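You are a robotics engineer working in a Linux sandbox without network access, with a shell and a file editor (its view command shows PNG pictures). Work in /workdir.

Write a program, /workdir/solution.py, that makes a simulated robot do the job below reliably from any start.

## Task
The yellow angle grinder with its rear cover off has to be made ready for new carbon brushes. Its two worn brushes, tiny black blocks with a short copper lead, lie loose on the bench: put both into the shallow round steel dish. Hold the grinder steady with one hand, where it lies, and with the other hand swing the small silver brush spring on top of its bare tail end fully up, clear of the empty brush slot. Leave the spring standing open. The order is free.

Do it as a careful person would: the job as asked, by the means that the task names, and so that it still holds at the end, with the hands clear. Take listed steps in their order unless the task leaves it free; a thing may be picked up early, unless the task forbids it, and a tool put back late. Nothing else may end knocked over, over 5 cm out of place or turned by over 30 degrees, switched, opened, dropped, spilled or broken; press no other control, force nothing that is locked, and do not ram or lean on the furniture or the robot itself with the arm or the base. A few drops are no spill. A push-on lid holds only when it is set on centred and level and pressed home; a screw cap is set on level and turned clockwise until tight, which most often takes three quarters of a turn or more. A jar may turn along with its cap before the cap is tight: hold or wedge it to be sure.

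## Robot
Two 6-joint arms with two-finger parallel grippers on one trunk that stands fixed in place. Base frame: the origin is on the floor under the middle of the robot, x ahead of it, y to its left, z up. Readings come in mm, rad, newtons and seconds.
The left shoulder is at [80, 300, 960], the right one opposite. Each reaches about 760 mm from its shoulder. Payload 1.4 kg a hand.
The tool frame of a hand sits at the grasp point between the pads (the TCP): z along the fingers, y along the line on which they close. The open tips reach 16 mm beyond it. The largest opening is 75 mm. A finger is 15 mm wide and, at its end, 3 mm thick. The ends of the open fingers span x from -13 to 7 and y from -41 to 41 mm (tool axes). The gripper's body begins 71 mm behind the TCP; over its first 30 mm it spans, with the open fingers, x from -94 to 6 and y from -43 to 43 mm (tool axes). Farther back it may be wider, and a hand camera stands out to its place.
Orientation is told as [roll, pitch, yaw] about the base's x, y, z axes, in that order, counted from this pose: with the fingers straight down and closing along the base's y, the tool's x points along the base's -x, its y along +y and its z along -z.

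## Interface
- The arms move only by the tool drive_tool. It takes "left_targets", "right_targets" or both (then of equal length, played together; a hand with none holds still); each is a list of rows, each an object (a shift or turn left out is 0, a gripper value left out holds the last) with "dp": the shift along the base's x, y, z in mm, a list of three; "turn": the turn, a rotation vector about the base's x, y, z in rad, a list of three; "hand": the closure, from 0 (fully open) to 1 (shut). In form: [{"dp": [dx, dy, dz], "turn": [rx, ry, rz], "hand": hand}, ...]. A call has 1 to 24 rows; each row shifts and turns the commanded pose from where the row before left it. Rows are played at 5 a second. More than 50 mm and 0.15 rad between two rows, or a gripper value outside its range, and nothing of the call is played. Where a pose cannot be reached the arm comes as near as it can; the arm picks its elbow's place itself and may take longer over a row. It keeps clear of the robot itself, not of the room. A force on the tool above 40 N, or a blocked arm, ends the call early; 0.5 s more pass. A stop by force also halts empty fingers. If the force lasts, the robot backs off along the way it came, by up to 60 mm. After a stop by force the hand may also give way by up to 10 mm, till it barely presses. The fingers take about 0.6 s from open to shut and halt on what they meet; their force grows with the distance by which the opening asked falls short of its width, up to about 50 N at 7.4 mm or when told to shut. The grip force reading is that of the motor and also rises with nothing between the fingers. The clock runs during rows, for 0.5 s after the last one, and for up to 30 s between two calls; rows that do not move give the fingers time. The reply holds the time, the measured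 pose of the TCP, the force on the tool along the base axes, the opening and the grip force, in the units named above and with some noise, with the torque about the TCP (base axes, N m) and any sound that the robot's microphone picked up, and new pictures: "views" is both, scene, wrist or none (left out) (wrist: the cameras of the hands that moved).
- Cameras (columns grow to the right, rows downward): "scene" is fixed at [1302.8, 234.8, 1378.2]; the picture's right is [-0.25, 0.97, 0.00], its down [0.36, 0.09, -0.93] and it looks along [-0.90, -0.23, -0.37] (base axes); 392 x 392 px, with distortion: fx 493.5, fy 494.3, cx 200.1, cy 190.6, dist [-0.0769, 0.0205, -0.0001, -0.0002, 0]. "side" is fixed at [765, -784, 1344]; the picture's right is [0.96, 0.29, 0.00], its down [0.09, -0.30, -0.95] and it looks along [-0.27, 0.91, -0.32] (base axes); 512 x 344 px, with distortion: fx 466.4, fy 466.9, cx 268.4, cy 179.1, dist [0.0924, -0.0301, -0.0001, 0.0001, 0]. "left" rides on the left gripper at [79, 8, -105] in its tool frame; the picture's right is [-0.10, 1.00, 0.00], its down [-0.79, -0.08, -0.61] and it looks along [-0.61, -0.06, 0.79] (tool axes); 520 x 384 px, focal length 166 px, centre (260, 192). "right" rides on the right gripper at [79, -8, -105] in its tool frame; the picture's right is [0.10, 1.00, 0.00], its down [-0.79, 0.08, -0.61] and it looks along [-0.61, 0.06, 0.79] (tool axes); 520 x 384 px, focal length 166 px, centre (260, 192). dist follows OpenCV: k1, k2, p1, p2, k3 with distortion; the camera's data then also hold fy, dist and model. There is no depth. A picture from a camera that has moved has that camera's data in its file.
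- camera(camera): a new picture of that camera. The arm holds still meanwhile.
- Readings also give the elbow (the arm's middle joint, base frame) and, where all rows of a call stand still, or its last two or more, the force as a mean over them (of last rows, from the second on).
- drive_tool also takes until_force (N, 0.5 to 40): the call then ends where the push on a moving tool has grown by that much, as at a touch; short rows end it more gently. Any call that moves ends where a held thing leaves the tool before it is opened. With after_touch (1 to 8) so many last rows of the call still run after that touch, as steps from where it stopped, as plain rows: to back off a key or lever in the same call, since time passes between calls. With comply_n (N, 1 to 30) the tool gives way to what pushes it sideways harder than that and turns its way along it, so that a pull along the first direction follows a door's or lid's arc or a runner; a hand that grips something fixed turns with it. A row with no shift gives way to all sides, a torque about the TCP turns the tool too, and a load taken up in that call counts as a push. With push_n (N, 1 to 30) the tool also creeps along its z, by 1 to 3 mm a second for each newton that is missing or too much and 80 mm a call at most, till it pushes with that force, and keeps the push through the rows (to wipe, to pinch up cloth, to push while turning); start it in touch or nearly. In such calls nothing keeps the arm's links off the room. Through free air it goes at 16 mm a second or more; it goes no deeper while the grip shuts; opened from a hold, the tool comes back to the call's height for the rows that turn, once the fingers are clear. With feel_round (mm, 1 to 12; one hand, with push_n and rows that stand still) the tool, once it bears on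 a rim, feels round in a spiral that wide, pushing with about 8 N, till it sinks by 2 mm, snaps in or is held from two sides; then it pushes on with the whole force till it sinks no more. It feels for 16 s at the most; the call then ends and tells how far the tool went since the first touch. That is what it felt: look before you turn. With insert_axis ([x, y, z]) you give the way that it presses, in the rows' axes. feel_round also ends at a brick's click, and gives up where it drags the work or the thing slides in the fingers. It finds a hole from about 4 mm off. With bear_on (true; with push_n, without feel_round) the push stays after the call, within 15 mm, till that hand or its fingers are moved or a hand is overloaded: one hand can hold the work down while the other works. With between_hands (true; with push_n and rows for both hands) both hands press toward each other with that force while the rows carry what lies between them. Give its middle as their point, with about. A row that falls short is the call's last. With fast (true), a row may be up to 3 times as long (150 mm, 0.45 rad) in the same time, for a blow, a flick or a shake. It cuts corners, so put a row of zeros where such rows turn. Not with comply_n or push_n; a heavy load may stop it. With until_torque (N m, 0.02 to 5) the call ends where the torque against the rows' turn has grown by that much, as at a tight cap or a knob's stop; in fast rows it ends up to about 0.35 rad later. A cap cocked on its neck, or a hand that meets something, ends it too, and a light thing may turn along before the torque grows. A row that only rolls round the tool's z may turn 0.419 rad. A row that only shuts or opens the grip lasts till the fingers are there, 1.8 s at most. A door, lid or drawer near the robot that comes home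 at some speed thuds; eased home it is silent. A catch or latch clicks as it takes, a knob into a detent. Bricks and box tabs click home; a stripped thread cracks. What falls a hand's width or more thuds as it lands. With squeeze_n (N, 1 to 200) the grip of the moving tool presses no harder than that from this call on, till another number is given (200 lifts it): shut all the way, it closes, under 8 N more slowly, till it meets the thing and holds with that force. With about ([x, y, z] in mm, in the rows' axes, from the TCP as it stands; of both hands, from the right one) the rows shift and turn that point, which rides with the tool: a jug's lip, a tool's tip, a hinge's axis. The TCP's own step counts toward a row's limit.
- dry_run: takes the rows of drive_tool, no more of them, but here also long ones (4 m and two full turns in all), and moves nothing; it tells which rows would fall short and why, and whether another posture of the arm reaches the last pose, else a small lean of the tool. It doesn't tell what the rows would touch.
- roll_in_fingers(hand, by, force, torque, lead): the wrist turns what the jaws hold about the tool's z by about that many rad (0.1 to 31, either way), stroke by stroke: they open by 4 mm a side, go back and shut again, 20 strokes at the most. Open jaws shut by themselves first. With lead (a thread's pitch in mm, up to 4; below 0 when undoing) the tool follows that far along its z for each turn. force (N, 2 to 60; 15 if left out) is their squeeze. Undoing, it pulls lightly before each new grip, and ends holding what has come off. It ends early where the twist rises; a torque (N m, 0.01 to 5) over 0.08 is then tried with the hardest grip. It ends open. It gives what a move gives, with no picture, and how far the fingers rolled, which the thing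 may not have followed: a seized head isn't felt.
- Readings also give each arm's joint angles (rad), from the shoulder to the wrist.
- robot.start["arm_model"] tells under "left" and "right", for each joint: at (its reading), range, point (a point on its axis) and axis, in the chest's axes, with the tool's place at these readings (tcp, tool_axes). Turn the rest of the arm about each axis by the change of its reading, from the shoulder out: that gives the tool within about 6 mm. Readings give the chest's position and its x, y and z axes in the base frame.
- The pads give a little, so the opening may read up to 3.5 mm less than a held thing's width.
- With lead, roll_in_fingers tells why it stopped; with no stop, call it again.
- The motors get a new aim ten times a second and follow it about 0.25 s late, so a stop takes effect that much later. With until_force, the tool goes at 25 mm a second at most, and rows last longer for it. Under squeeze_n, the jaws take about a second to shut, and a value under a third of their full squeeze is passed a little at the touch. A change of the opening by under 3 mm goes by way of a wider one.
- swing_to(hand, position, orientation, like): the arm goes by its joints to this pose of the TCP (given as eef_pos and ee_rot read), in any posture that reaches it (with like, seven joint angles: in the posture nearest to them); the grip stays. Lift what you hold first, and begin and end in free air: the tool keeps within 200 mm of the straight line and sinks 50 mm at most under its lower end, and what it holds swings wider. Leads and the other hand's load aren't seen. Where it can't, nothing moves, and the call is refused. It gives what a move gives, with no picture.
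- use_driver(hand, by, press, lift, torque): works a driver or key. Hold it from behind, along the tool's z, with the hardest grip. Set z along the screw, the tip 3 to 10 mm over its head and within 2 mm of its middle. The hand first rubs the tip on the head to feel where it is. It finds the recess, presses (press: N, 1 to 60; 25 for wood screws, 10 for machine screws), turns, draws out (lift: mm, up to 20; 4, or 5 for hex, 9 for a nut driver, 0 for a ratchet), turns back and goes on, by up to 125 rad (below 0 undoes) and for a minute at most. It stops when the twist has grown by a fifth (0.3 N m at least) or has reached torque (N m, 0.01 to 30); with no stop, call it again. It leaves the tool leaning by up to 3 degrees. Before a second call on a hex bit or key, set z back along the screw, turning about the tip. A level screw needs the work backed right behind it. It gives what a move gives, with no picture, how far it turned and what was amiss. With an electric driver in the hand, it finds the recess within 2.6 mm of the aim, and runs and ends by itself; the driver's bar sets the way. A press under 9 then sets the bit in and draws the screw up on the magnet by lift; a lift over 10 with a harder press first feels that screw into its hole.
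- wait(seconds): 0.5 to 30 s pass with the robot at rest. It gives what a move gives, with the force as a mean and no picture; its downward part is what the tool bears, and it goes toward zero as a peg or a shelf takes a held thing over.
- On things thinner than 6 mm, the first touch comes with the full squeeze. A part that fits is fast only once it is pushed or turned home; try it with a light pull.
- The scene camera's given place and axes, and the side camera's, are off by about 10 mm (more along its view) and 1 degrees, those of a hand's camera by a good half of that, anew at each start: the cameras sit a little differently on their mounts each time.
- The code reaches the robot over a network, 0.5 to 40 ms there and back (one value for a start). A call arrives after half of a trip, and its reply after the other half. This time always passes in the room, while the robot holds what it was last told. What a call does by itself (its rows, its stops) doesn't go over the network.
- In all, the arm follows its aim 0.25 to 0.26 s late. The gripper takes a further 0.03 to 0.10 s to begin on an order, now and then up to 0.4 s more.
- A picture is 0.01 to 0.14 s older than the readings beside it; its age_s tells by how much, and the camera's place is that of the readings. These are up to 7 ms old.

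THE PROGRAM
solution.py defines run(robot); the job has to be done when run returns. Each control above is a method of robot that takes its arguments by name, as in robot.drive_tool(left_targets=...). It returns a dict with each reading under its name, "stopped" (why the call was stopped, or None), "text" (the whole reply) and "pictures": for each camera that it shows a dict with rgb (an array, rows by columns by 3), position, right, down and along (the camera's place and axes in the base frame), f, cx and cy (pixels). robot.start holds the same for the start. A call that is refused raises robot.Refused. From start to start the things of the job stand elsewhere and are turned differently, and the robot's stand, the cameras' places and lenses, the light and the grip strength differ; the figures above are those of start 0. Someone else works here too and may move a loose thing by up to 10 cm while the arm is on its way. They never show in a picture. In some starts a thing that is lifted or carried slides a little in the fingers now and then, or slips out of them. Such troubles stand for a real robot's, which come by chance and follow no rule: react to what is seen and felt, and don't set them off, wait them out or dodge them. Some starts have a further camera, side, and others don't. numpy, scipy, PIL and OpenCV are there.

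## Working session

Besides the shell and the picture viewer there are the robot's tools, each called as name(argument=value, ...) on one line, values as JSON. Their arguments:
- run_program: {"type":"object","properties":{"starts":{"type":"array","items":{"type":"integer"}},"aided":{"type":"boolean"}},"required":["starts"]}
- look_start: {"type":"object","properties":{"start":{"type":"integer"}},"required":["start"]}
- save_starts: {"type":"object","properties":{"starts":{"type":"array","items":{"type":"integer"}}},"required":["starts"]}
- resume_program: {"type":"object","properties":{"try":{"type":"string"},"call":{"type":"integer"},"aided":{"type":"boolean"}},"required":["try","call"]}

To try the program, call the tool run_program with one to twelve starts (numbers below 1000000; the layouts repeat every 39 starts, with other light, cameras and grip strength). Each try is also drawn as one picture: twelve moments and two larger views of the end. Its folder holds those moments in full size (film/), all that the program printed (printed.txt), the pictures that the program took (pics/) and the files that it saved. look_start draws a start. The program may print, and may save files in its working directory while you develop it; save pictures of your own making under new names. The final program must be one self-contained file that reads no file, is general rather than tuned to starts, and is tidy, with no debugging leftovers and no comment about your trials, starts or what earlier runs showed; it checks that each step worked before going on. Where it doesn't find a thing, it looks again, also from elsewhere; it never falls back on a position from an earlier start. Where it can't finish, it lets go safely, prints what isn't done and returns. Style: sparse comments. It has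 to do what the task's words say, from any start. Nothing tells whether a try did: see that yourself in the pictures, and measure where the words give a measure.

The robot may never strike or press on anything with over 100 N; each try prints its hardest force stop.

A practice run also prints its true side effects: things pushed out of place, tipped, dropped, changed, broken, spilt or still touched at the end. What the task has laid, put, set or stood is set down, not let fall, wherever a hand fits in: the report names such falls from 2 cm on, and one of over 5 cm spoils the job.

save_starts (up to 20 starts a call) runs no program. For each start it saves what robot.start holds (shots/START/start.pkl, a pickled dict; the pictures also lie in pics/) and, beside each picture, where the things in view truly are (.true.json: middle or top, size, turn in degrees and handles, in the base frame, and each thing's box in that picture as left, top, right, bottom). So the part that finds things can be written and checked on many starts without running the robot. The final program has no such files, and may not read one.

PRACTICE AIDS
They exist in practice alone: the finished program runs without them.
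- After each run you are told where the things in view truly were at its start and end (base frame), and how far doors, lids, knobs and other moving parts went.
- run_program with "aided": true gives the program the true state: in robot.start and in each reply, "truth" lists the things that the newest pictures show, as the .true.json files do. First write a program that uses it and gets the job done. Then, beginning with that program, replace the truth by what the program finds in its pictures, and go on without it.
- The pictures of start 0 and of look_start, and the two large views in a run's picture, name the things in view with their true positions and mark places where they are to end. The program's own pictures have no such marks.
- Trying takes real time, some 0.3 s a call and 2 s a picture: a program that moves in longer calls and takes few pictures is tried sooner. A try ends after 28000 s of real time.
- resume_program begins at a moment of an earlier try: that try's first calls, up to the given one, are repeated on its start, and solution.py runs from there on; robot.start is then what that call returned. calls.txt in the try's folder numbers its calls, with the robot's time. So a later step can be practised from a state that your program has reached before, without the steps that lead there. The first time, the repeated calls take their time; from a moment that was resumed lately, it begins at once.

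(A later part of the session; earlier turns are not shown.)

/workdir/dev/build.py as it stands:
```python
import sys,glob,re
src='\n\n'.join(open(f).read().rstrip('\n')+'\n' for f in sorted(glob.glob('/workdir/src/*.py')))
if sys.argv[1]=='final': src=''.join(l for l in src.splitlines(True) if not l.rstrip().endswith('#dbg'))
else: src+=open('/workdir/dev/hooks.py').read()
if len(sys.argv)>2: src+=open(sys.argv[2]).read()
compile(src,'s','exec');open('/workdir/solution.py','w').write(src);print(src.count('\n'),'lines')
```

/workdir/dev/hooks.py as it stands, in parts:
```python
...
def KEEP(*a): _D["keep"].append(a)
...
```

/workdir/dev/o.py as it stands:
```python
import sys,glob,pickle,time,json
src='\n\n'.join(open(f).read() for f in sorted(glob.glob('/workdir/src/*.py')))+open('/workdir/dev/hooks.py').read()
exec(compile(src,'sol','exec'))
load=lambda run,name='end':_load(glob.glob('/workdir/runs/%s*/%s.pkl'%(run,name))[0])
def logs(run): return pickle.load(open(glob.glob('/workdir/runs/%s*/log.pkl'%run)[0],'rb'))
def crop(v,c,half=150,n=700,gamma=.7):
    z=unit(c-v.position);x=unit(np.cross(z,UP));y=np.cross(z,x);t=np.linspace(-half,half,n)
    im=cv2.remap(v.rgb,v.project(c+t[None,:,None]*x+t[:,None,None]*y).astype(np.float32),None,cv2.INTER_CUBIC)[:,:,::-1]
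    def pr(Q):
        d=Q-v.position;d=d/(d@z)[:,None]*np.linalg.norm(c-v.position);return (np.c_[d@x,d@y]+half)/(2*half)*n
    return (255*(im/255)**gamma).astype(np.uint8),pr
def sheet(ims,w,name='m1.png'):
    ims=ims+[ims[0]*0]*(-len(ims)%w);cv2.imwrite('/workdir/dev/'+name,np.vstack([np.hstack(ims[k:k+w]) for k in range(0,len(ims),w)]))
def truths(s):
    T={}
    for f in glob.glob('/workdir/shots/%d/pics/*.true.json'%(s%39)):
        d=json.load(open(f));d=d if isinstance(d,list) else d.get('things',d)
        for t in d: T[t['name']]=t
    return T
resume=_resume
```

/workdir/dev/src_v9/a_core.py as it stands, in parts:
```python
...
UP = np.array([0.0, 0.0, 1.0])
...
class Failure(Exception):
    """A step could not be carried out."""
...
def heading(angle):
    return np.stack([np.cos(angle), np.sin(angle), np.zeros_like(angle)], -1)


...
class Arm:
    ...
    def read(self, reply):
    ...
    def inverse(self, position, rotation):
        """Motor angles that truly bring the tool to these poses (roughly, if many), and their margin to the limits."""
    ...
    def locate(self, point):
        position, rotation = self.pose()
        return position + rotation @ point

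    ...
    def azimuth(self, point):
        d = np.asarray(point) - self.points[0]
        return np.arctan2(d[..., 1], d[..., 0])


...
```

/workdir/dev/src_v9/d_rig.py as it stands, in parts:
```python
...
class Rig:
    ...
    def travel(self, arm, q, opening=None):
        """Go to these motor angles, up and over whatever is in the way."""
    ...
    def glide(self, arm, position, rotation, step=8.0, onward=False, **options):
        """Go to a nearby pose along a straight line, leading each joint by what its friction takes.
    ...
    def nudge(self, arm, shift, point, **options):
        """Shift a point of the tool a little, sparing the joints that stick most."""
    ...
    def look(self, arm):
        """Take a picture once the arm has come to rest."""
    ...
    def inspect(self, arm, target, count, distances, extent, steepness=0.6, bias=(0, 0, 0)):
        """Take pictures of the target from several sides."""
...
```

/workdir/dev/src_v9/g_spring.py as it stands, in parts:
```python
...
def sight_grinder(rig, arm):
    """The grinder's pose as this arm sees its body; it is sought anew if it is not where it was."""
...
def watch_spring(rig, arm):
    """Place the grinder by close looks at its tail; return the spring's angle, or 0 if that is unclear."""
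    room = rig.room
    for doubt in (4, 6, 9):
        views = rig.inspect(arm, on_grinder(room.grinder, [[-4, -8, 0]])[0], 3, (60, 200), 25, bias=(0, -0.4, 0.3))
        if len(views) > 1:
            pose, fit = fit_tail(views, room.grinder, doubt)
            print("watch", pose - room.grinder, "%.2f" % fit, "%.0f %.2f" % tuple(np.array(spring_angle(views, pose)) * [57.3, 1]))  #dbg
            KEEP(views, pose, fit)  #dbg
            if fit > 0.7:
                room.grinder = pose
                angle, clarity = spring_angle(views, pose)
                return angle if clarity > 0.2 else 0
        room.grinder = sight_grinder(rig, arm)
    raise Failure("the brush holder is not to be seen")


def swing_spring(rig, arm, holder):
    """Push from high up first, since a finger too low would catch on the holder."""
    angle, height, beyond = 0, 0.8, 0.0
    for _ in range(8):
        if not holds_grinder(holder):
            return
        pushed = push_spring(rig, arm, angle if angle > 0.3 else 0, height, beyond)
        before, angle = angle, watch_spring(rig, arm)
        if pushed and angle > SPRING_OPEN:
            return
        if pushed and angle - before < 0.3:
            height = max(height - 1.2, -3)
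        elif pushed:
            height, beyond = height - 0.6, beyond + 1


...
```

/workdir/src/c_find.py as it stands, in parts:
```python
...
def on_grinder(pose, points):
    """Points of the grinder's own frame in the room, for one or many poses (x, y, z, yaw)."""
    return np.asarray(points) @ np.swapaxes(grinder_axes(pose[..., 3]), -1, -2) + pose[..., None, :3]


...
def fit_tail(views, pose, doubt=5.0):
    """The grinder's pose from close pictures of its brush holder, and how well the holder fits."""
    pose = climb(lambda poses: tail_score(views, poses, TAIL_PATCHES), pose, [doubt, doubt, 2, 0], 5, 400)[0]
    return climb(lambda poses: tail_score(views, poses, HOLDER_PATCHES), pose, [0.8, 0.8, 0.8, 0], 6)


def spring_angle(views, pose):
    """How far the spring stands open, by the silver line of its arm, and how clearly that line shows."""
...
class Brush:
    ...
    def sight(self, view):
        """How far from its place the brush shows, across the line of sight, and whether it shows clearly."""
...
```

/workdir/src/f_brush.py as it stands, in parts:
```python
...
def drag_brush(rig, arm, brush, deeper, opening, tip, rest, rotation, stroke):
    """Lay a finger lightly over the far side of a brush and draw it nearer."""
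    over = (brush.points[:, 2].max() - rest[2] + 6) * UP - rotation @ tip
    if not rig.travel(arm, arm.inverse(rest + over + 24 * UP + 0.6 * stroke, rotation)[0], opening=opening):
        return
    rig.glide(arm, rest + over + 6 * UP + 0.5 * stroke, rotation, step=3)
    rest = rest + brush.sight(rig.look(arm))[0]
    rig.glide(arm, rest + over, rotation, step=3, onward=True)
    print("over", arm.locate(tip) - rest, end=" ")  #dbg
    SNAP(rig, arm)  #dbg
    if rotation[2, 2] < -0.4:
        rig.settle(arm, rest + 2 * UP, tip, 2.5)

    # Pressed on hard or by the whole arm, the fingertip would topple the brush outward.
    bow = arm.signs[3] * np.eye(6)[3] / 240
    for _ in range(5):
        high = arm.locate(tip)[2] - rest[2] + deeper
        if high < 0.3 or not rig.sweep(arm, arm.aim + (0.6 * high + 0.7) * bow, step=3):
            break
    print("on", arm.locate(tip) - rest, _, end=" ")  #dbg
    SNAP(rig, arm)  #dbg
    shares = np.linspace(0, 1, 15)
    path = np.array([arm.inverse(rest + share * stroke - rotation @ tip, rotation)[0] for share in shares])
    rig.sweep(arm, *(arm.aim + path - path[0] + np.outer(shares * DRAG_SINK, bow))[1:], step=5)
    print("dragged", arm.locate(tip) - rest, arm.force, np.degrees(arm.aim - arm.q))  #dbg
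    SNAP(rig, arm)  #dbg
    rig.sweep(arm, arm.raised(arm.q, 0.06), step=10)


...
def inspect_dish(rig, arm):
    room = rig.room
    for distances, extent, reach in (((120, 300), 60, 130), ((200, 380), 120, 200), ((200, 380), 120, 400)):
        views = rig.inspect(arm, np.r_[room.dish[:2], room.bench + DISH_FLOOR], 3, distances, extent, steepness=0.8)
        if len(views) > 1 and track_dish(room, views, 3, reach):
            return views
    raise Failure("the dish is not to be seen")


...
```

run_program(starts=[599,411,638,450,388,389])

```text
start 599: the program ran to its end; ended at 875 s after 542 calls; force stops 0; side effects: none; picture: runs/097_start599/film.png
truly, at the start (base frame, mm): worn carbon brush middle [787.0, -50.0, 927.0], turned 13.0 degrees; steel parts dish middle [720.0, 68.0, 941.0], turned 4.0 degrees; used carbon brush middle [700.0, -76.0, 927.0], turned -90.0 degrees; angle grinder middle [581.0, 182.0, 959.0], turned 0.0 degrees; worn grinding disc middle [580.0, 298.0, 938.0], turned -90.0 degrees; disc guard middle [590.0, 269.0, 940.0], turned to -0.0 degrees (shut -40.0, open 40.0); rear cover middle [580.0, -241.0, 950.0], turned 1.0 degrees; cover screw middle [569.0, -408.0, 923.0], turned -140.0 degrees; spindle lock button middle [570.0, 257.0, 1002.0], slid to -0.0 (shut 0.0, open 4.0); solder spool middle [559.0, 442.0, 938.0], turned -90.0 degrees; grinder switch middle [615.0, 171.0, 963.0], slid to -0.0 (shut 0.0, open 12.0); cross-head screwdriver middle [569.0, -63.0, 928.0], turned -66.0 degrees; grinder cord middle [679.0, -331.0, 929.0]; tape lock slider middle [649.0, 434.0, 937.0], slid to 0.0 (shut 0.0, open 6.0); tape hook middle [653.0, 448.0, 937.0], slid to -0.0 (shut 0.0, open 48.0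); tape measure middle [685.0, 431.0, 937.0], turned -87.0 degrees
truly, at the end (base frame, mm): worn carbon brush middle [750.0, 83.0, 939.0], turned -40.0 degrees; steel parts dish middle [720.0, 67.0, 941.0], turned 2.0 degrees; used carbon brush middle [716.0, 44.0, 937.0], turned 158.0 degrees; angle grinder middle [582.0, 183.0, 959.0], turned 1.0 degrees; spindle lock button middle [570.0, 257.0, 1002.0], slid to -0.0 (shut 0.0, open 4.0); guard clamp lever middle [558.0, 321.0, 955.0], turned to -0.0 degrees (shut 0.0, open 70.0); rear cover middle [584.0, -244.0, 950.0], turned 6.0 degrees; worn grinding disc middle [579.0, 298.0, 938.0], turned -89.0 degrees; disc guard middle [590.0, 269.0, 940.0], turned to 0.0 degrees (shut -40.0, open 40.0); solder spool middle [559.0, 442.0, 938.0], turned -90.0 degrees; grinder switch middle [616.0, 171.0, 963.0], slid to -0.0 (shut 0.0, open 12.0); cross-head screwdriver middle [570.0, -62.0, 928.0], turned -67.0 degrees; grinder cord middle [681.0, -329.0, 928.0]; tape lock slider middle [649.0, 434.0, 937.0], slid to 0.0 (shut 0.0, open 6.0); tape hook middle [653.0, 448.0, 937.0], slid to -0.0 (shut 0.0, open 48.0); tape measure middle [685.0, 431.0, 937.0], turned -87.0 degrees
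truly, parts that move: disc guard turns from -40 (shut) to 40 (open) degrees: -0 at the start, -0 to -0 on the way, 0 at the end; spindle lock button slides from 0 (shut) to 4 (open) mm: -0 at the start, -0 to -0 on the way, -0 at the end; grinder switch slides from 0 (shut) to 12 (open) mm: -0 at the start, -0 to -0 on the way, -0 at the end; tape lock slider slides from 0 (shut) to 6 (open) mm: 0 at the start, 0 to 0 on the way, 0 at the end; tape hook slides from 0 (shut) to 48 (open) mm: -0 at the start, -0 to -0 on the way, -0 at the end; guard clamp lever turns from 0 (shut) to 70 (open) degrees: -0 at the start, -0 to -0 on the way, -0 at the end; brush box flap turns from 0 (shut) to 130 (open) degrees: -0 at the start, -0 to -0 on the way, -0 at the end; upper brush spring turns from 0 (shut) to 80 (open) degrees: 0 at the start, 0 to 80 on the way, 80 at the end
drags 6 leads 9 pinches 9 shut 6.2 0.2 6.5 releases 2 hold 56.5 pushes 30 watch 2 83 82

start 411: the program ran to its end; ended at 642 s after 444 calls; force stops 0; side effects: none; picture: runs/097_start411/film.png
truly, at the start (base frame, mm): worn carbon brush middle [790.0, -69.0, 927.0], turned -113.0 degrees; steel parts dish middle [715.0, 30.0, 941.0], turned -90.0 degrees; used carbon brush middle [700.0, -126.0, 927.0], turned -90.0 degrees; angle grinder middle [581.0, 132.0, 959.0], turned 0.0 degrees; guard clamp lever middle [559.0, 271.0, 955.0], turned to -0.0 degrees (shut 0.0, open 70.0); solder spool middle [559.0, 392.0, 938.0], turned -90.0 degrees; rear cover middle [580.0, -291.0, 950.0], turned 1.0 degrees; worn grinding disc middle [580.0, 248.0, 938.0], turned -90.0 degrees; disc guard middle [590.0, 219.0, 940.0], turned to -0.0 degrees (shut -40.0, open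 40.0); spindle lock button middle [570.0, 207.0, 1002.0], slid to -0.0 (shut 0.0, open 4.0); cover screw middle [569.0, -458.0, 923.0], turned -140.0 degrees; cross-head screwdriver middle [569.0, -113.0, 928.0], turned -66.0 degrees; tape hook middle [653.0, 398.0, 937.0], slid to -0.0 (shut 0.0, open 48.0); grinder switch middle [615.0, 121.0, 963.0], slid to -0.0 (shut 0.0, open 12.0); grinder cord middle [679.0, -381.0, 929.0]; tape measure middle [685.0, 381.0, 937.0], turned -87.0 degrees
truly, at the end (base frame, mm): worn carbon brush middle [694.0, 6.0, 939.0], turned -65.0 degrees; steel parts dish middle [718.0, 30.0, 941.0], turned -87.0 degrees; used carbon brush middle [721.0, 35.0, 937.0], turned 12.0 degrees; angle grinder middle [582.0, 133.0, 959.0], turned 1.0 degrees; spindle lock button middle [570.0, 207.0, 1002.0], slid to -0.0 (shut 0.0, open 4.0); guard clamp lever middle [558.0, 271.0, 955.0], turned to -0.0 degrees (shut 0.0, open 70.0); rear cover middle [580.0, -289.0, 950.0], turned 3.0 degrees; solder spool middle [559.0, 392.0, 938.0], turned -90.0 degrees; worn grinding disc middle [579.0, 248.0, 938.0], turned -89.0 degrees; disc guard middle [590.0, 219.0, 940.0], turned to -0.0 degrees (shut -40.0, open 40.0); cross-head screwdriver middle [569.0, -112.0, 928.0], turned -67.0 degrees; tape lock slider middle [649.0, 384.0, 937.0], slid to 0.0 (shut 0.0, open 6.0); tape hook middle [653.0, 398.0, 937.0], slid to -0.0 (shut 0.0, open 48.0); grinder switch middle [617.0, 121.0, 963.0], slid to -0.0 (shut 0.0, open 12.0); grinder cord middle [680.0, -380.0, 929.0]; tape measure middle [685.0, 381.0, 937.0], turned -87.0 degrees
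truly, parts that move: guard clamp lever turns from 0 (shut) to 70 (open) degrees: -0 at the start, -0 to -0 on the way, -0 at the end; disc guard turns from -40 (shut) to 40 (open) degrees: -0 at the start, -0 to -0 on the way, -0 at the end; spindle lock button slides from 0 (shut) to 4 (open) mm: -0 at the start, -0 to -0 on the way, -0 at the end; tape hook slides from 0 (shut) to 48 (open) mm: -0 at the start, -0 to -0 on the way, -0 at the end; grinder switch slides from 0 (shut) to 12 (open) mm: -0 at the start, -0 to -0 on the way, -0 at the end; tape lock slider slides from 0 (shut) to 6 (open) mm: 0 at the start, 0 to 0 on the way, 0 at the end; spare switch rocker turns from -10 (shut) to 10 (open) degrees: -10 at the start, -10 to -10 on the way, -10 at the end; brush box flap turns from 0 (shut) to 130 (open) degrees: -0 at the start, -0 to -0 on the way, -0 at the end
drags 0 leads 4 pinches 2 shut 5.9 3.5 releases 2 hold 57.0 59.0 pushes 29 42 watch 3 81 81 79 80

start 638: the program ran to its end; ended at 694 s after 454 calls; force stops 0; side effects: none; picture: runs/097_start638/film.png
truly, at the start (base frame, mm): worn carbon brush middle [787.0, -50.0, 927.0], turned 13.0 degrees; steel parts dish middle [720.0, 68.0, 941.0], turned 4.0 degrees; used carbon brush middle [700.0, -76.0, 927.0], turned -90.0 degrees; angle grinder middle [581.0, 182.0, 959.0], turned 0.0 degrees; worn grinding disc middle [580.0, 298.0, 938.0], turned -90.0 degrees; cover screw middle [569.0, -408.0, 923.0], turned -140.0 degrees; disc guard middle [590.0, 269.0, 940.0], turned to -0.0 degrees (shut -40.0, open 40.0); rear cover middle [580.0, -241.0, 950.0], turned 1.0 degrees; spindle lock button middle [570.0, 257.0, 1002.0], slid to -0.0 (shut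 0.0, open 4.0); solder spool middle [559.0, 442.0, 938.0], turned -90.0 degrees; grinder switch middle [615.0, 171.0, 963.0], slid to -0.0 (shut 0.0, open 12.0); cross-head screwdriver middle [569.0, -63.0, 928.0], turned -66.0 degrees; grinder cord middle [679.0, -331.0, 929.0]; tape lock slider middle [649.0, 434.0, 937.0], slid to 0.0 (shut 0.0, open 6.0); tape hook middle [653.0, 448.0, 937.0], slid to -0.0 (shut 0.0, open 48.0); tape measure middle [685.0, 431.0, 937.0], turned -87.0 degrees
truly, at the end (base frame, mm): worn carbon brush middle [745.0, 21.0, 937.0], turned 35.0 degrees; steel parts dish middle [720.0, 68.0, 941.0], turned 4.0 degrees; used carbon brush middle [742.0, 55.0, 937.0], turned -88.0 degrees; angle grinder middle [581.0, 182.0, 959.0], turned 0.0 degrees; spindle lock button middle [570.0, 257.0, 1002.0], slid to -0.0 (shut 0.0, open 4.0); guard clamp lever middle [559.0, 321.0, 955.0], turned to -0.0 degrees (shut 0.0, open 70.0); rear cover middle [580.0, -240.0, 950.0], turned 2.0 degrees; worn grinding disc middle [580.0, 298.0, 938.0], turned -90.0 degrees; disc guard middle [590.0, 268.0, 940.0], turned to -0.0 degrees (shut -40.0, open 40.0); cover screw middle [569.0, -408.0, 923.0], turned -140.0 degrees; solder spool middle [559.0, 442.0, 938.0], turned -90.0 degrees; grinder switch middle [615.0, 171.0, 963.0], slid to -0.0 (shut 0.0, open 12.0); cross-head screwdriver middle [569.0, -62.0, 928.0], turned -67.0 degrees; grinder cord middle [679.0, -330.0, 928.0]; tape lock slider middle [649.0, 434.0, 937.0], slid to 0.0 (shut 0.0, open 6.0); tape hook middle [653.0, 448.0, 937.0], slid to -0.0 (shut 0.0, open 48.0)
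truly, parts that move: disc guard turns from -40 (shut) to 40 (open) degrees: -0 at the start, -0 to -0 on the way, -0 at the end; spindle lock button slides from 0 (shut) to 4 (open) mm: -0 at the start, -0 to -0 on the way, -0 at the end; grinder switch slides from 0 (shut) to 12 (open) mm: -0 at the start, -0 to -0 on the way, -0 at the end; tape lock slider slides from 0 (shut) to 6 (open) mm: 0 at the start, 0 to 0 on the way, 0 at the end; tape hook slides from 0 (shut) to 48 (open) mm: -0 at the start, -0 to -0 on the way, -0 at the end; guard clamp lever turns from 0 (shut) to 70 (open) degrees: -0 at the start, -0 to -0 on the way, -0 at the end; brush box flap turns from 0 (shut) to 130 (open) degrees: -0 at the start, -0 to -0 on the way, -0 at the end; upper brush spring turns from 0 (shut) to 80 (open) degrees: 0 at the start, 0 to 80 on the way, 80 at the end
drags 3 leads 8 pinches 5 shut 6.5 5.2 releases 2 hold 58.1 pushes 39 watch 5 81 79

start 450: the program ran to its end; ended at 526 s after 366 calls; force stops 0; side effects: none; picture: runs/097_start450/film.png
truly, at the start (base frame, mm): worn carbon brush middle [790.0, -69.0, 927.0], turned -113.0 degrees; steel parts dish middle [715.0, 30.0, 941.0], turned -90.0 degrees; used carbon brush middle [700.0, -126.0, 927.0], turned -90.0 degrees; angle grinder middle [581.0, 132.0, 959.0], turned 0.0 degrees; guard clamp lever middle [559.0, 271.0, 955.0], turned to -0.0 degrees (shut 0.0, open 70.0); solder spool middle [559.0, 392.0, 938.0], turned -90.0 degrees; rear cover middle [580.0, -291.0, 950.0], turned 1.0 degrees; worn grinding disc middle [580.0, 248.0, 938.0], turned -90.0 degrees; disc guard middle [590.0, 219.0, 940.0], turned to -0.0 degrees (shut -40.0, open 40.0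); spindle lock button middle [570.0, 207.0, 1002.0], slid to -0.0 (shut 0.0, open 4.0); cover screw middle [569.0, -458.0, 923.0], turned -140.0 degrees; cross-head screwdriver middle [569.0, -113.0, 928.0], turned -66.0 degrees; grinder switch middle [615.0, 121.0, 963.0], slid to -0.0 (shut 0.0, open 12.0); grinder cord middle [679.0, -381.0, 929.0]; tape measure middle [685.0, 381.0, 937.0], turned -87.0 degrees; soldering gun middle [637.0, 607.0, 936.0], turned -103.0 degrees
truly, at the end (base frame, mm): worn carbon brush middle [710.0, 15.0, 938.0], turned -105.0 degrees; steel parts dish middle [717.0, 31.0, 941.0], turned -88.0 degrees; used carbon brush middle [706.0, 49.0, 941.0], turned -72.0 degrees; angle grinder middle [582.0, 132.0, 959.0], turned 1.0 degrees; spindle lock button middle [570.0, 207.0, 1002.0], slid to -0.0 (shut 0.0, open 4.0); rear cover middle [580.0, -290.0, 950.0], turned 3.0 degrees; guard clamp lever middle [558.0, 270.0, 955.0], turned to -0.0 degrees (shut 0.0, open 70.0); solder spool middle [559.0, 392.0, 938.0], turned -90.0 degrees; worn grinding disc middle [579.0, 247.0, 938.0], turned -89.0 degrees; disc guard middle [590.0, 219.0, 940.0], turned to -0.0 degrees (shut -40.0, open 40.0); cross-head screwdriver middle [569.0, -112.0, 928.0], turned -67.0 degrees; tape lock slider middle [649.0, 384.0, 937.0], slid to 0.0 (shut 0.0, open 6.0); tape hook middle [653.0, 398.0, 937.0], slid to -0.0 (shut 0.0, open 48.0); grinder switch middle [616.0, 121.0, 963.0], slid to -0.0 (shut 0.0, open 12.0); grinder cord middle [680.0, -380.0, 929.0]; tape measure middle [685.0, 381.0, 937.0], turned -87.0 degrees
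truly, parts that move: guard clamp lever turns from 0 (shut) to 70 (open) degrees: -0 at the start, -0 to -0 on the way, -0 at the end; disc guard turns from -40 (shut) to 40 (open) degrees: -0 at the start, -0 to -0 on the way, -0 at the end; spindle lock button slides from 0 (shut) to 4 (open) mm: -0 at the start, -0 to -0 on the way, -0 at the end; grinder switch slides from 0 (shut) to 12 (open) mm: -0 at the start, -0 to -0 on the way, -0 at the end; tape lock slider slides from 0 (shut) to 6 (open) mm: 0 at the start, 0 to 0 on the way, 0 at the end; tape hook slides from 0 (shut) to 48 (open) mm: -0 at the start, -0 to -0 on the way, -0 at the end; spare switch rocker turns from -10 (shut) to 10 (open) degrees: -10 at the start, -10 to -10 on the way, -10 at the end; brush box flap turns from 0 (shut) to 130 (open) degrees: -0 at the start, -0 to -0 on the way, -0 at the end
drags 0 leads 3 pinches 2 shut 6.4 3.6 releases 2 hold 59.2 pushes 40 watch 5 9 80 80

start 388: the program ran to its end; ended at 435 s after 283 calls; force stops 0; side effects: none; picture: runs/097_start388/film.png
truly, at the start (base frame, mm): worn carbon brush middle [632.0, -208.0, 927.0], turned -138.0 degrees; steel parts dish middle [692.0, 45.0, 941.0], turned -96.0 degrees; used carbon brush middle [650.0, -126.0, 927.0], turned -90.0 degrees; angle grinder middle [531.0, 132.0, 959.0], turned 0.0 degrees; solder spool middle [509.0, 392.0, 938.0], turned -90.0 degrees; rear cover middle [530.0, -291.0, 950.0], turned 1.0 degrees; worn grinding disc middle [530.0, 248.0, 938.0], turned -90.0 degrees; disc guard middle [540.0, 219.0, 940.0], turned to -0.0 degrees (shut -40.0, open 40.0); spindle lock button middle [520.0, 207.0, 1002.0], slid to -0.0 (shut 0.0, open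 4.0); cover screw middle [519.0, -458.0, 923.0], turned -140.0 degrees; cross-head screwdriver middle [519.0, -113.0, 928.0], turned -66.0 degrees; grinder switch middle [565.0, 121.0, 963.0], slid to -0.0 (shut 0.0, open 12.0); grinder cord middle [629.0, -381.0, 929.0]; tape measure middle [635.0, 381.0, 937.0], turned -87.0 degrees; side handle middle [464.0, 610.0, 941.0], turned 172.0 degrees; soldering gun middle [587.0, 607.0, 936.0], turned -103.0 degrees
truly, at the end (base frame, mm): worn carbon brush middle [690.0, 16.0, 939.0], turned -139.0 degrees; steel parts dish middle [692.0, 45.0, 941.0], turned -96.0 degrees; used carbon brush middle [687.0, 52.0, 941.0], turned -80.0 degrees; angle grinder middle [531.0, 132.0, 959.0], turned 0.0 degrees; spindle lock button middle [520.0, 207.0, 1002.0], slid to -0.0 (shut 0.0, open 4.0); guard clamp lever middle [509.0, 271.0, 955.0], turned to -0.0 degrees (shut 0.0, open 70.0); rear cover middle [530.0, -290.0, 950.0], turned 2.0 degrees; worn grinding disc middle [530.0, 248.0, 938.0], turned -90.0 degrees; solder spool middle [509.0, 392.0, 938.0], turned -90.0 degrees; disc guard middle [540.0, 218.0, 940.0], turned to -0.0 degrees (shut -40.0, open 40.0); cross-head screwdriver middle [519.0, -112.0, 928.0], turned -67.0 degrees; tape lock slider middle [599.0, 384.0, 937.0], slid to 0.0 (shut 0.0, open 6.0); cover screw middle [519.0, -458.0, 923.0], turned -140.0 degrees; tape hook middle [603.0, 398.0, 937.0], slid to -0.0 (shut 0.0, open 48.0); grinder switch middle [565.0, 121.0, 963.0], slid to -0.0 (shut 0.0, open 12.0); grinder cord middle [629.0, -380.0, 928.0]
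truly, parts that move: disc guard turns from -40 (shut) to 40 (open) degrees: -0 at the start, -0 to -0 on the way, -0 at the end; spindle lock button slides from 0 (shut) to 4 (open) mm: -0 at the start, -0 to -0 on the way, -0 at the end; grinder switch slides from 0 (shut) to 12 (open) mm: -0 at the start, -0 to -0 on the way, -0 at the end; guard clamp lever turns from 0 (shut) to 70 (open) degrees: -0 at the start, -0 to -0 on the way, -0 at the end; tape lock slider slides from 0 (shut) to 6 (open) mm: 0 at the start, 0 to 0 on the way, 0 at the end; brush box flap turns from 0 (shut) to 130 (open) degrees: -0 at the start, -0 to -0 on the way, -0 at the end; spare switch rocker turns from -10 (shut) to 10 (open) degrees: -10 at the start, -10 to -10 on the way, -10 at the end; upper brush spring turns from 0 (shut) to 80 (open) degrees: 0 at the start, 0 to 80 on the way, 80 at the end
drags 0 leads 2 pinches 2 shut 6.6 4.1 releases 2 hold 56.9 pushes 31 watch 7 79 79

start 389: the program ran to its end; ended at 546 s after 371 calls; force stops 0; side effects: none; picture: runs/097_start389/film.png
truly, at the start (base frame, mm): worn carbon brush middle [736.0, -42.0, 927.0], turned 112.0 degrees; steel parts dish middle [675.0, 55.0, 941.0], turned 180.0 degrees; used carbon brush middle [650.0, -126.0, 927.0], turned -90.0 degrees; angle grinder middle [531.0, 132.0, 959.0], turned 0.0 degrees; guard clamp lever middle [509.0, 271.0, 955.0], turned to -0.0 degrees (shut 0.0, open 70.0); solder spool middle [509.0, 392.0, 938.0], turned -90.0 degrees; rear cover middle [530.0, -291.0, 950.0], turned 1.0 degrees; worn grinding disc middle [530.0, 248.0, 938.0], turned -90.0 degrees; disc guard middle [540.0, 219.0, 940.0], turned to -0.0 degrees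 (shut -40.0, open 40.0); spindle lock button middle [520.0, 207.0, 1002.0], slid to -0.0 (shut 0.0, open 4.0); cover screw middle [519.0, -458.0, 923.0], turned -140.0 degrees; cross-head screwdriver middle [519.0, -113.0, 928.0], turned -66.0 degrees; grinder switch middle [565.0, 121.0, 963.0], slid to -0.0 (shut 0.0, open 12.0); grinder cord middle [629.0, -381.0, 929.0]; tape measure middle [635.0, 381.0, 937.0], turned -87.0 degrees; side handle middle [464.0, 610.0, 941.0], turned 172.0 degrees
truly, at the end (base frame, mm): worn carbon brush middle [712.0, 36.0, 937.0], turned -90.0 degrees; steel parts dish middle [675.0, 54.0, 941.0], turned 178.0 degrees; used carbon brush middle [684.0, 62.0, 940.0], turned -139.0 degrees; angle grinder middle [531.0, 132.0, 959.0], turned 1.0 degrees; spindle lock button middle [520.0, 207.0, 1002.0], slid to -0.0 (shut 0.0, open 4.0); guard clamp lever middle [508.0, 271.0, 955.0], turned to -0.0 degrees (shut 0.0, open 70.0); rear cover middle [530.0, -290.0, 950.0], turned 2.0 degrees; worn grinding disc middle [529.0, 248.0, 938.0], turned -89.0 degrees; solder spool middle [509.0, 392.0, 938.0], turned -90.0 degrees; disc guard middle [540.0, 219.0, 940.0], turned to -0.0 degrees (shut -40.0, open 40.0); cross-head screwdriver middle [519.0, -112.0, 928.0], turned -67.0 degrees; tape lock slider middle [599.0, 384.0, 937.0], slid to 0.0 (shut 0.0, open 6.0); tape hook middle [603.0, 398.0, 937.0], slid to -0.0 (shut 0.0, open 48.0); grinder switch middle [566.0, 121.0, 963.0], slid to -0.0 (shut 0.0, open 12.0); grinder cord middle [630.0, -380.0, 928.0]; tape measure middle [635.0, 381.0, 937.0], turned -87.0 degrees
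truly, parts that move: guard clamp lever turns from 0 (shut) to 70 (open) degrees: -0 at the start, -0 to -0 on the way, -0 at the end; disc guard turns from -40 (shut) to 40 (open) degrees: -0 at the start, -0 to -0 on the way, -0 at the end; spindle lock button slides from 0 (shut) to 4 (open) mm: -0 at the start, -0 to -0 on the way, -0 at the end; grinder switch slides from 0 (shut) to 12 (open) mm: -0 at the start, -0 to -0 on the way, -0 at the end; tape lock slider slides from 0 (shut) to 6 (open) mm: 0 at the start, 0 to 0 on the way, 0 at the end; tape hook slides from 0 (shut) to 48 (open) mm: -0 at the start, -0 to -0 on the way, -0 at the end; brush box flap turns from 0 (shut) to 130 (open) degrees: -0 at the start, -0 to -0 on the way, -0 at the end; spare switch rocker turns from -10 (shut) to 10 (open) degrees: -10 at the start, -10 to -10 on the way, -10 at the end
drags 0 leads 5 pinches 2 shut 4.1 3.5 releases 2 hold 56.9 pushes 9 20 watch 6 9 81 78
```

```bash
cd /workdir; for s in 411 450 638 389; do echo == $s; sed -n '/<stow_brushes/,$p' runs/097_start$s/dbg.txt | tail -n +2| cut -c1-200; done; echo; grep -v '^$' runs/097_start599/dbg.txt | grep -v '^<\|drag cost' | cut -c1-250 | sed -n '8,40p'; python dev/verf.py 097
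```

```text
== 411
watch [ 4.2  5.5 -2.9  0. ] 0.89 3 0.57
body [1.1 6.8 0.4 0.1] 0.54
above 0.26 [ 0.9 -2.6  0.   0. ] hold [-0.3  1.1 -1.8] [0.6 0.6 2.5] 57.0 16.3
<held call 251>
push 0.20 0.60 1.0 54.0 sight [-0.8  0.1  0.   0. ] 0.89 level 2.4 end 8.1,-7.9,4.8 after 29
watch [ 0.   2.8 -2.4  0. ] 0.90 81 0.36
watch [0.7 0.9 0.6 0. ] 0.94 81 0.18
body [ 1.9  5.6 -1.8  0.1] 0.58
above 0.25 [-0.3 -4.4  0.   0. ] hold [-2.6 -2.7 -1.4] [0.7 0.5 3.8] 59.0 15.9
<held call 356>
push 0.20 0.60 1.0 54.0 sight [-0.7 -0.6  0.   0. ] 0.91 level 2.4 end 8.6,-8.2,2.8 after 42
watch [ 0.4  0.4 -1.8  0. ] 0.93 79 0.33
watch [ 1.3 -2.3 -0.6  0. ] 0.95 80 0.55
<open_spring call 441>
<withdraw call 444>
== 450
watch [ 1.2  3.1 -3.2  0. ] 0.69 5 0.79
body [2.1 1.4 1.9 0.1] 0.55
watch [-2.3  2.1 -4.   0. ] 0.91 9 0.25
body [ 2.1  3.4  0.6 -0. ] 0.53
above 0.29 [4.1 2.3 0.  0. ] hold [-0.   0.1 -2.7] [-6.2 -0.5  0.7] 59.2 16.5
<held call 275>
push 0.20 0.60 1.0 53.0 sight [ 0.8 -1.3  0.   0. ] 0.90 level 2.4 end 7.6,-9.0,1.0 after 40
watch [-0.1  1.6 -1.6  0. ] 0.91 80 0.28
watch [ 1.2 -2.  -0.3  0. ] 0.93 80 0.60
<open_spring call 364>
<withdraw call 366>
== 638
watch [-4.9  0.5 -3.7  0. ] 0.93 5 0.49
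body [-0.7  2.8  0.6 -0. ] 0.51
above 0.27 [-0.7  0.6  0.   0. ] hold [-4.   1.4 -4.2] [-6.9 -0.3 -0.3] 58.1 17.1
<held call 374>
push 0.20 0.75 1.0 51.0 sight [-0.5 -0.9  0.   0. ] 0.90 level 2.7 end 8.4,-7.7,3.9 after 39
watch [ 0.3  1.5 -1.2  0. ] 0.93 81 0.58
watch [-0.3  0.3 -0.1  0. ] 0.95 79 0.43
<open_spring call 453>
<withdraw call 454>
== 389
watch [-3.2 -4.  -2.7  0. ] 0.92 6 0.30
body [-0.2  3.1  1.1 -0. ] 0.50
above 0.25 [ 2.6 -2.   0.   0. ] hold [-0.6 -1.  -0.9] [-3.3 -0.8  0.9] 56.9 16.1
<held call 276>
push 0.25 0.45 1.0 58.0 sight [-0.2 -0.8  0.   0. ] 0.89 level 2.1 end -4.6,-8.5,4.6 after 9
watch [-0.4 -0.2 -0.7  0. ] 0.86 9 0.35
push 0.25 0.45 1.0 58.0 sight [-0.2  0.5  0.   0. ] 0.90 level 0.9 end 7.8,-8.2,1.8 after 20
watch [ 1.6 -0.3 -1.2  0. ] 0.87 81 0.40
watch [-1.7  1.3  2.4  0. ] 0.95 78 0.55
<open_spring call 370>
<withdraw call 371>

lead 0.22 [790. -49. 930.] False right 3 dish [ 0. -4.  2.] 0.47 [0.42 bulk 0.02 copper 0.14 block 0.99] gold 0.27 close 0.42 [0.5 1.5 1.4] w [14.  0.  0.]
pinch cost 0.51 lean 1.26 tilt -0.86 open 12 bend 0.43 gap 6.0 [ 1.8 -1.4  0.2] others 2
sight [ 0.  -0.4 -0.6] 0.82/1.11 over [ 2.4 -6.9  9. ] on [ 1.7 -7.2  1. ] 4 dragged [-42.7 -28.6  -1.9] [6.7 3.1 0.9] [-0.1  0.3  0.8  3.7  0.1 -0.5]
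lead 1.00 [772. -59. 919.] False right 3 dish [ 2.  4. -4.] 0.31 [0.45 bulk 0.01 copper 0.13 block 1.00] gold 0.27 [0.48 bulk 0.00 copper 0.16 block 1.00] gold 0.30 close 0.48 [18.2 12.7 11. ] w [12.  0.  0.]
pinch cost 0.54 lean 1.26 tilt -0.88 open 12 bend 0.44 gap 4.8 [ 2.1 -1.1  0.3] others 0
sight [ 0.2 -0.5 -0.6] 0.86/1.21 over [ 2.4 -5.6 12.4] on [ 1.3 -6.4 -0.1] 4 dragged [-43.3 -28.2  -2.5] [6.6 3.3 1.1] [-0.1  0.8 -0.3  4.2  0.1 -0.4]
lead 1.00 [772. -58. 919.] False right 3 dish [-2.  0.  0.] 0.50 [0.44 bulk 0.02 copper 0.12 block 0.95] gold 0.32 [0.47 bulk 0.01 copper 0.12 block 0.93] gold 0.35 close 0.47 [24.9 12.8  1.1] w [323.   0. -90.]
pinch cost 1.71 lean 1.21 tilt -0.83 open 12 bend 0.43 gap 6.2 [ 8.1 -1.8 15.9] others 0
sight [0.  0.1 0.2] 1.11/1.05 over [ 1.6 -5.7  3.8] on [-0.9 -6.2  1.9] 4 dragged [-41.4 -22.1  -0.5] [7.6 3.9 2.2] [-0.5  0.7  0.3  4.   0.1  0.7]
lead 1.00 [779. -56. 919.] False right 3 dish [ 0. -2.  0.] 0.45 [0.38 bulk 0.03 copper 0.20 block 1.00] gold 0.30 close 0.38 [-10.8   2.7  10.3] w [12.  0.  0.]
pinch cost 0.38 lean 1.07 tilt -0.88 open 12 bend 0.64 gap 13.7 [ 1.1 -1.9 -1.3] others 4
sight [-0.7  0.5  0.3] 0.97/1.31 over [-0.8  0.6  9.8] on [-3.4  0.1  0.1] 3 dragged [-50.5 -19.6 -12.4] [7.6 4.6 0.4] [-0.4  0.1  0.   2.4 -0.1  0.3]
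lead 1.00 [750. -65. 919.] False right 3 dish  0.26 [0.38 bulk 0.00 copper 0.11 block 0.99] gold 0.33 close 0.38 [ 3.3  6.  10.5] w [15.  0.  0.]
pinch cost 0.19 lean 1.09 tilt -0.68 open 21 bend 0.60 gap 10.9 [ 4.2 -1.1  1.5] others 0
sight [-0.4  0.3  0.1] 1.06/1.15 over [ 2.5 -6.8 11.3] on [-0.8 -1.   0.1] 3 dragged [-42.3 -20.7   1.8] [8.8 3.2 2.6] [-0.3  1.  -0.5  4.5  0.3  0.5]
lead 1.00 [735. -72. 919.] False right 3 dish [ 2.  4. -4.] 0.32 [0.19 bulk 0.01 copper 0.24 block 1.00] gold 0.35 [0.32 bulk 0.00 copper 0.28 block 0.99] gold 0.35 close 0.32 [-19.1  -5.1  11. ] w [11.  0.  0.]
pinch cost 0.12 lean 0.73 tilt -0.59 open 17 bend 0.65 gap 14.6 [-4.4 -1.4  0.4] others 0
sight [0.4 0.3 0.3] 0.98/1.44 sight [0.4 0.4 0.4] 0.98/1.44 [-0.4 -0.3 -1.2] [ 0.  -0.5 -0.7] shut 0.2 lifted 17.1
lead 1.00 [716. -77. 919.] False right 3 dish  0.28 [0.35 bulk 0.01 copper 0.23 block 1.00] gold 0.36 close 0.35 [ 5.6 -2.5  0.7] w [ 7.  0. 90.]
pinch cost 0.70 lean 0.96 tilt -0.44 open 13 bend 0.41 gap 7.5 [13.7 -9.1  2.5] others 0
sight [-0.7  0.7  0.5] 1.12/1.38 over [ 1.4 -0.1  6.8] on [-1.4 -1.  -1.6] 1 dragged [-42.6 -24.6  -0.5] [6.3 3.2 3. ] [-0.3  0.9 -0.9  4.   0.   0.2]
lead 1.00 [705. -93. 919.] False right 3 dish [-2. -6.  0.] 0.37 [0.16 bulk 0.04 copper 0.17 block 1.00] gold 0.30 [0.32 bulk 0.00 copper 0.23 block 1.00] gold 0.31 close 0.32 [-23.9  -9.8   1. ] w [16.  0. 90.]
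pinch cost 0.10 lean 0.80 tilt 0.01 open 22 bend 0.65 gap 13.6 [-2.9 -7.8  7.8] others 0
sight [-0.2 -0.4 -0.7] 0.98/1.41 sight [0.8 6.6 6.3] 0.69/1.41 [-1.1 -0.2  1. ] [-0.9  0.8  0. ] shut 6.5 lifted 6.5
release cost 2.43 lean 1.11 tilt 0.89 bend 0.47 gap 3.1 [-3.2 -2.9 40.1]
dish [-2.  2.  0.] 0.83 down [-0.7 -0.9 -1.8] 6.1
dish [0. 2. 0.] 0.96 0.35 [ -9. -26. -26.] 0.30 [ 35.  14. -26.] <stow_brushes call 409>
watch [ 2.5  1.5 -2.9  0. ] 0.89 2 0.44
body [-0.7  4.6 -1.8  0. ] 0.55
above 0.24 [-0.4 -5.   0.   0. ] hold [-3.5  1.4 -1.9] [-3.7  0.5  0.5] 56.5 18.7
push 0.25 0.75 1.0 49.0 sight [-1.5 -1.9  0.   0. ] 0.89 level 2.8 end 7.3,-8.1,2.9 after 30
watch [0.3 1.7 0.2 0. ] 0.96 83 0.47
watch [2.3 0.3 1.  0. ] 0.95 82 0.30
097_start388 [(np.float64(0.9), 78), (np.float64(0.88), 11), (np.float64(0.74), 76)] drags 0 leads 2 pinches 2 shut 6.6 4.1 releases 2 hold 56.9 pushes 31 watch 7 79 79
097_start389 [(np.float64(0.86), 81), (np.float64(0.84), 12), (np.float64(0.64), 83)] drags 0 leads 5 pinches 2 shut 4.1 3.5 releases 2 hold 56.9 pushes 9 20 watch 6 9 81 78
097_start411 [(np.float64(0.62), 33), (np.float64(0.59), 29), (np.float64(0.57), 31)] drags 0 leads 4 pinches 2 shut 5.9 3.5 releases 2 hold 57.0 59.0 pushes 29 42 watch 3 81 81 79 80
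097_start450 [(np.float64(0.74), 10), (np.float64(0.56), 28), (np.float64(0.28), 36)] drags 0 leads 3 pinches 2 shut 6.4 3.6 releases 2 hold 59.2 pushes 40 watch 5 9 80 80
097_start599 [(np.float64(0.85), 25), (np.float64(0.85), 10), (np.float64(0.78), 13)] drags 6 leads 9 pinches 9 shut 6.2 0.2 6.5 releases 2 hold 56.5 pushes 30 watch 2 83 82
097_start638 [(np.float64(0.89), 30), (np.float64(0.86), 81), (np.float64(0.81), 5)] drags 3 leads 8 pinches 5 shut 6.5 5.2 releases 2 hold 58.1 pushes 39 watch 5 81 79
```

View /workdir/dev/m1.png

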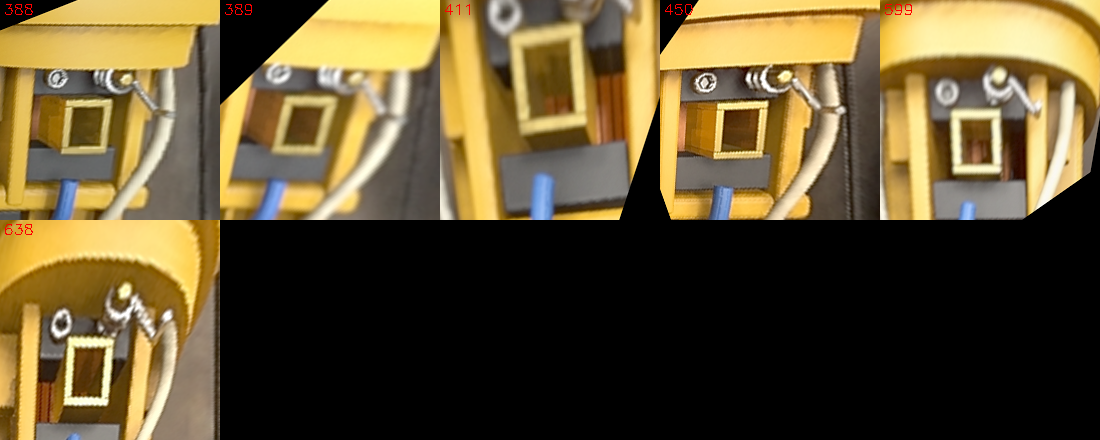

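```bash
cd /workdir; cp -r src dev/src_v10; python - <<'E'
p='src/f_brush.py';s=open(p).read()
old=s[s.index("    if not rig.travel(arm, arm.inverse(rest + over + 24"):s.index('    print("over"')]
new='''    # The base joint sticks most, so the hand is lined up first and then advances without it.
    outward = heading(arm.azimuth(rest + over + rotation @ arm.wrist_in_tool))
    if not rig.travel(arm, arm.inverse(rest + over + 24 * UP - 32 * outward, rotation)[0], opening=opening):
        return
    rig.glide(arm, rest + over + 6 * UP - 27 * outward, rotation, step=3)
    rest, side = rest + brush.sight(rig.look(arm))[0], np.cross(UP, outward)
    for _ in range(6):
        aside = (rest - arm.locate(tip)) @ side
        print("%.1f" % aside, end=" ")  #dbg
        if abs(aside) < 1.5 or not rig.nudge(arm, aside * side, tip):
            break
    rig.glide(arm, rest + over, rotation, step=3, onward=True)
'''
s=s.replace(old,new);open(p,'w').write(s)
p='src/g_spring.py';s=open(p).read()
old=s[s.index("    for doubt in (4, 6, 9):"):s.index("def swing_spring")]
new='''    for doubt in (4, 6, 9):
        views = rig.inspect(arm, on_grinder(room.grinder, [[-4, -8, 0]])[0], 3, (60, 200), 25, bias=(0, -0.4, 0.3))
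        pose, fit = fit_tail(views, room.grinder, doubt) if len(views) > 1 else (room.grinder, 0)
        print("watch", pose - room.grinder, "%.2f" % fit, fit and "%.0f %.2f" % tuple(np.array(spring_angle(views, pose)) * [57.3, 1]))  #dbg
        KEEP(views, pose, fit)  #dbg
        if fit < 0.7:
            room.grinder = sight_grinder(rig, arm)
            continue
        room.grinder, placed_well = pose, True
        angle, clarity = spring_angle(views, pose)
        if clarity > 0.2:
            return angle
    if not placed_well:
        raise Failure("the brush holder is not to be seen")
    return 0


'''
s=s.replace("    room = rig.room\n"+old,"    room, placed_well = rig.room, False\n"+new);open(p,'w').write(s)
E
sed -n '/^def watch_spring/,/^def swing/p' src/g_spring.py; cat runs/0[6-9]*/dbg.txt | grep -o "^watch \[[^]]*\] .*" | awk '{print $(NF-2)}' | sort -n | head -8 | tr '\n' ' '; echo; cat runs/0[6-9]*/dbg.txt | grep -o "^watch \[[^]]*\] .*" | awk '{print $NF, $(NF-1)}' | sort -n | head -12 | tr '\n' ';'; cat runs/0[6-9]*/dbg.txt | grep -c "^watch"
```

```text
def watch_spring(rig, arm):
    """Place the grinder by close looks at its tail; return the spring's angle, or 0 if that is unclear."""
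    room, placed_well = rig.room, False
    for doubt in (4, 6, 9):
        views = rig.inspect(arm, on_grinder(room.grinder, [[-4, -8, 0]])[0], 3, (60, 200), 25, bias=(0, -0.4, 0.3))
        pose, fit = fit_tail(views, room.grinder, doubt) if len(views) > 1 else (room.grinder, 0)
        print("watch", pose - room.grinder, "%.2f" % fit, fit and "%.0f %.2f" % tuple(np.array(spring_angle(views, pose)) * [57.3, 1]))  #dbg
        KEEP(views, pose, fit)  #dbg
        if fit < 0.7:
            room.grinder = sight_grinder(rig, arm)
            continue
        room.grinder, placed_well = pose, True
        angle, clarity = spring_angle(views, pose)
        if clarity > 0.2:
            return angle
    if not placed_well:
        raise Failure("the brush holder is not to be seen")
    return 0


def swing_spring(rig, arm, holder):
0.19 0.26 0.27 0.44 0.44 0.55 0.64 0.64 
-0.02 79;0.00 68;0.03 55;0.06 39;0.07 6;0.18 81;0.18 81;0.19 15;0.20 6;0.20 83;0.21 8;0.22 3;280
```

```bash
cd /workdir; python dev/build.py dev
```

```text
1796 lines
```

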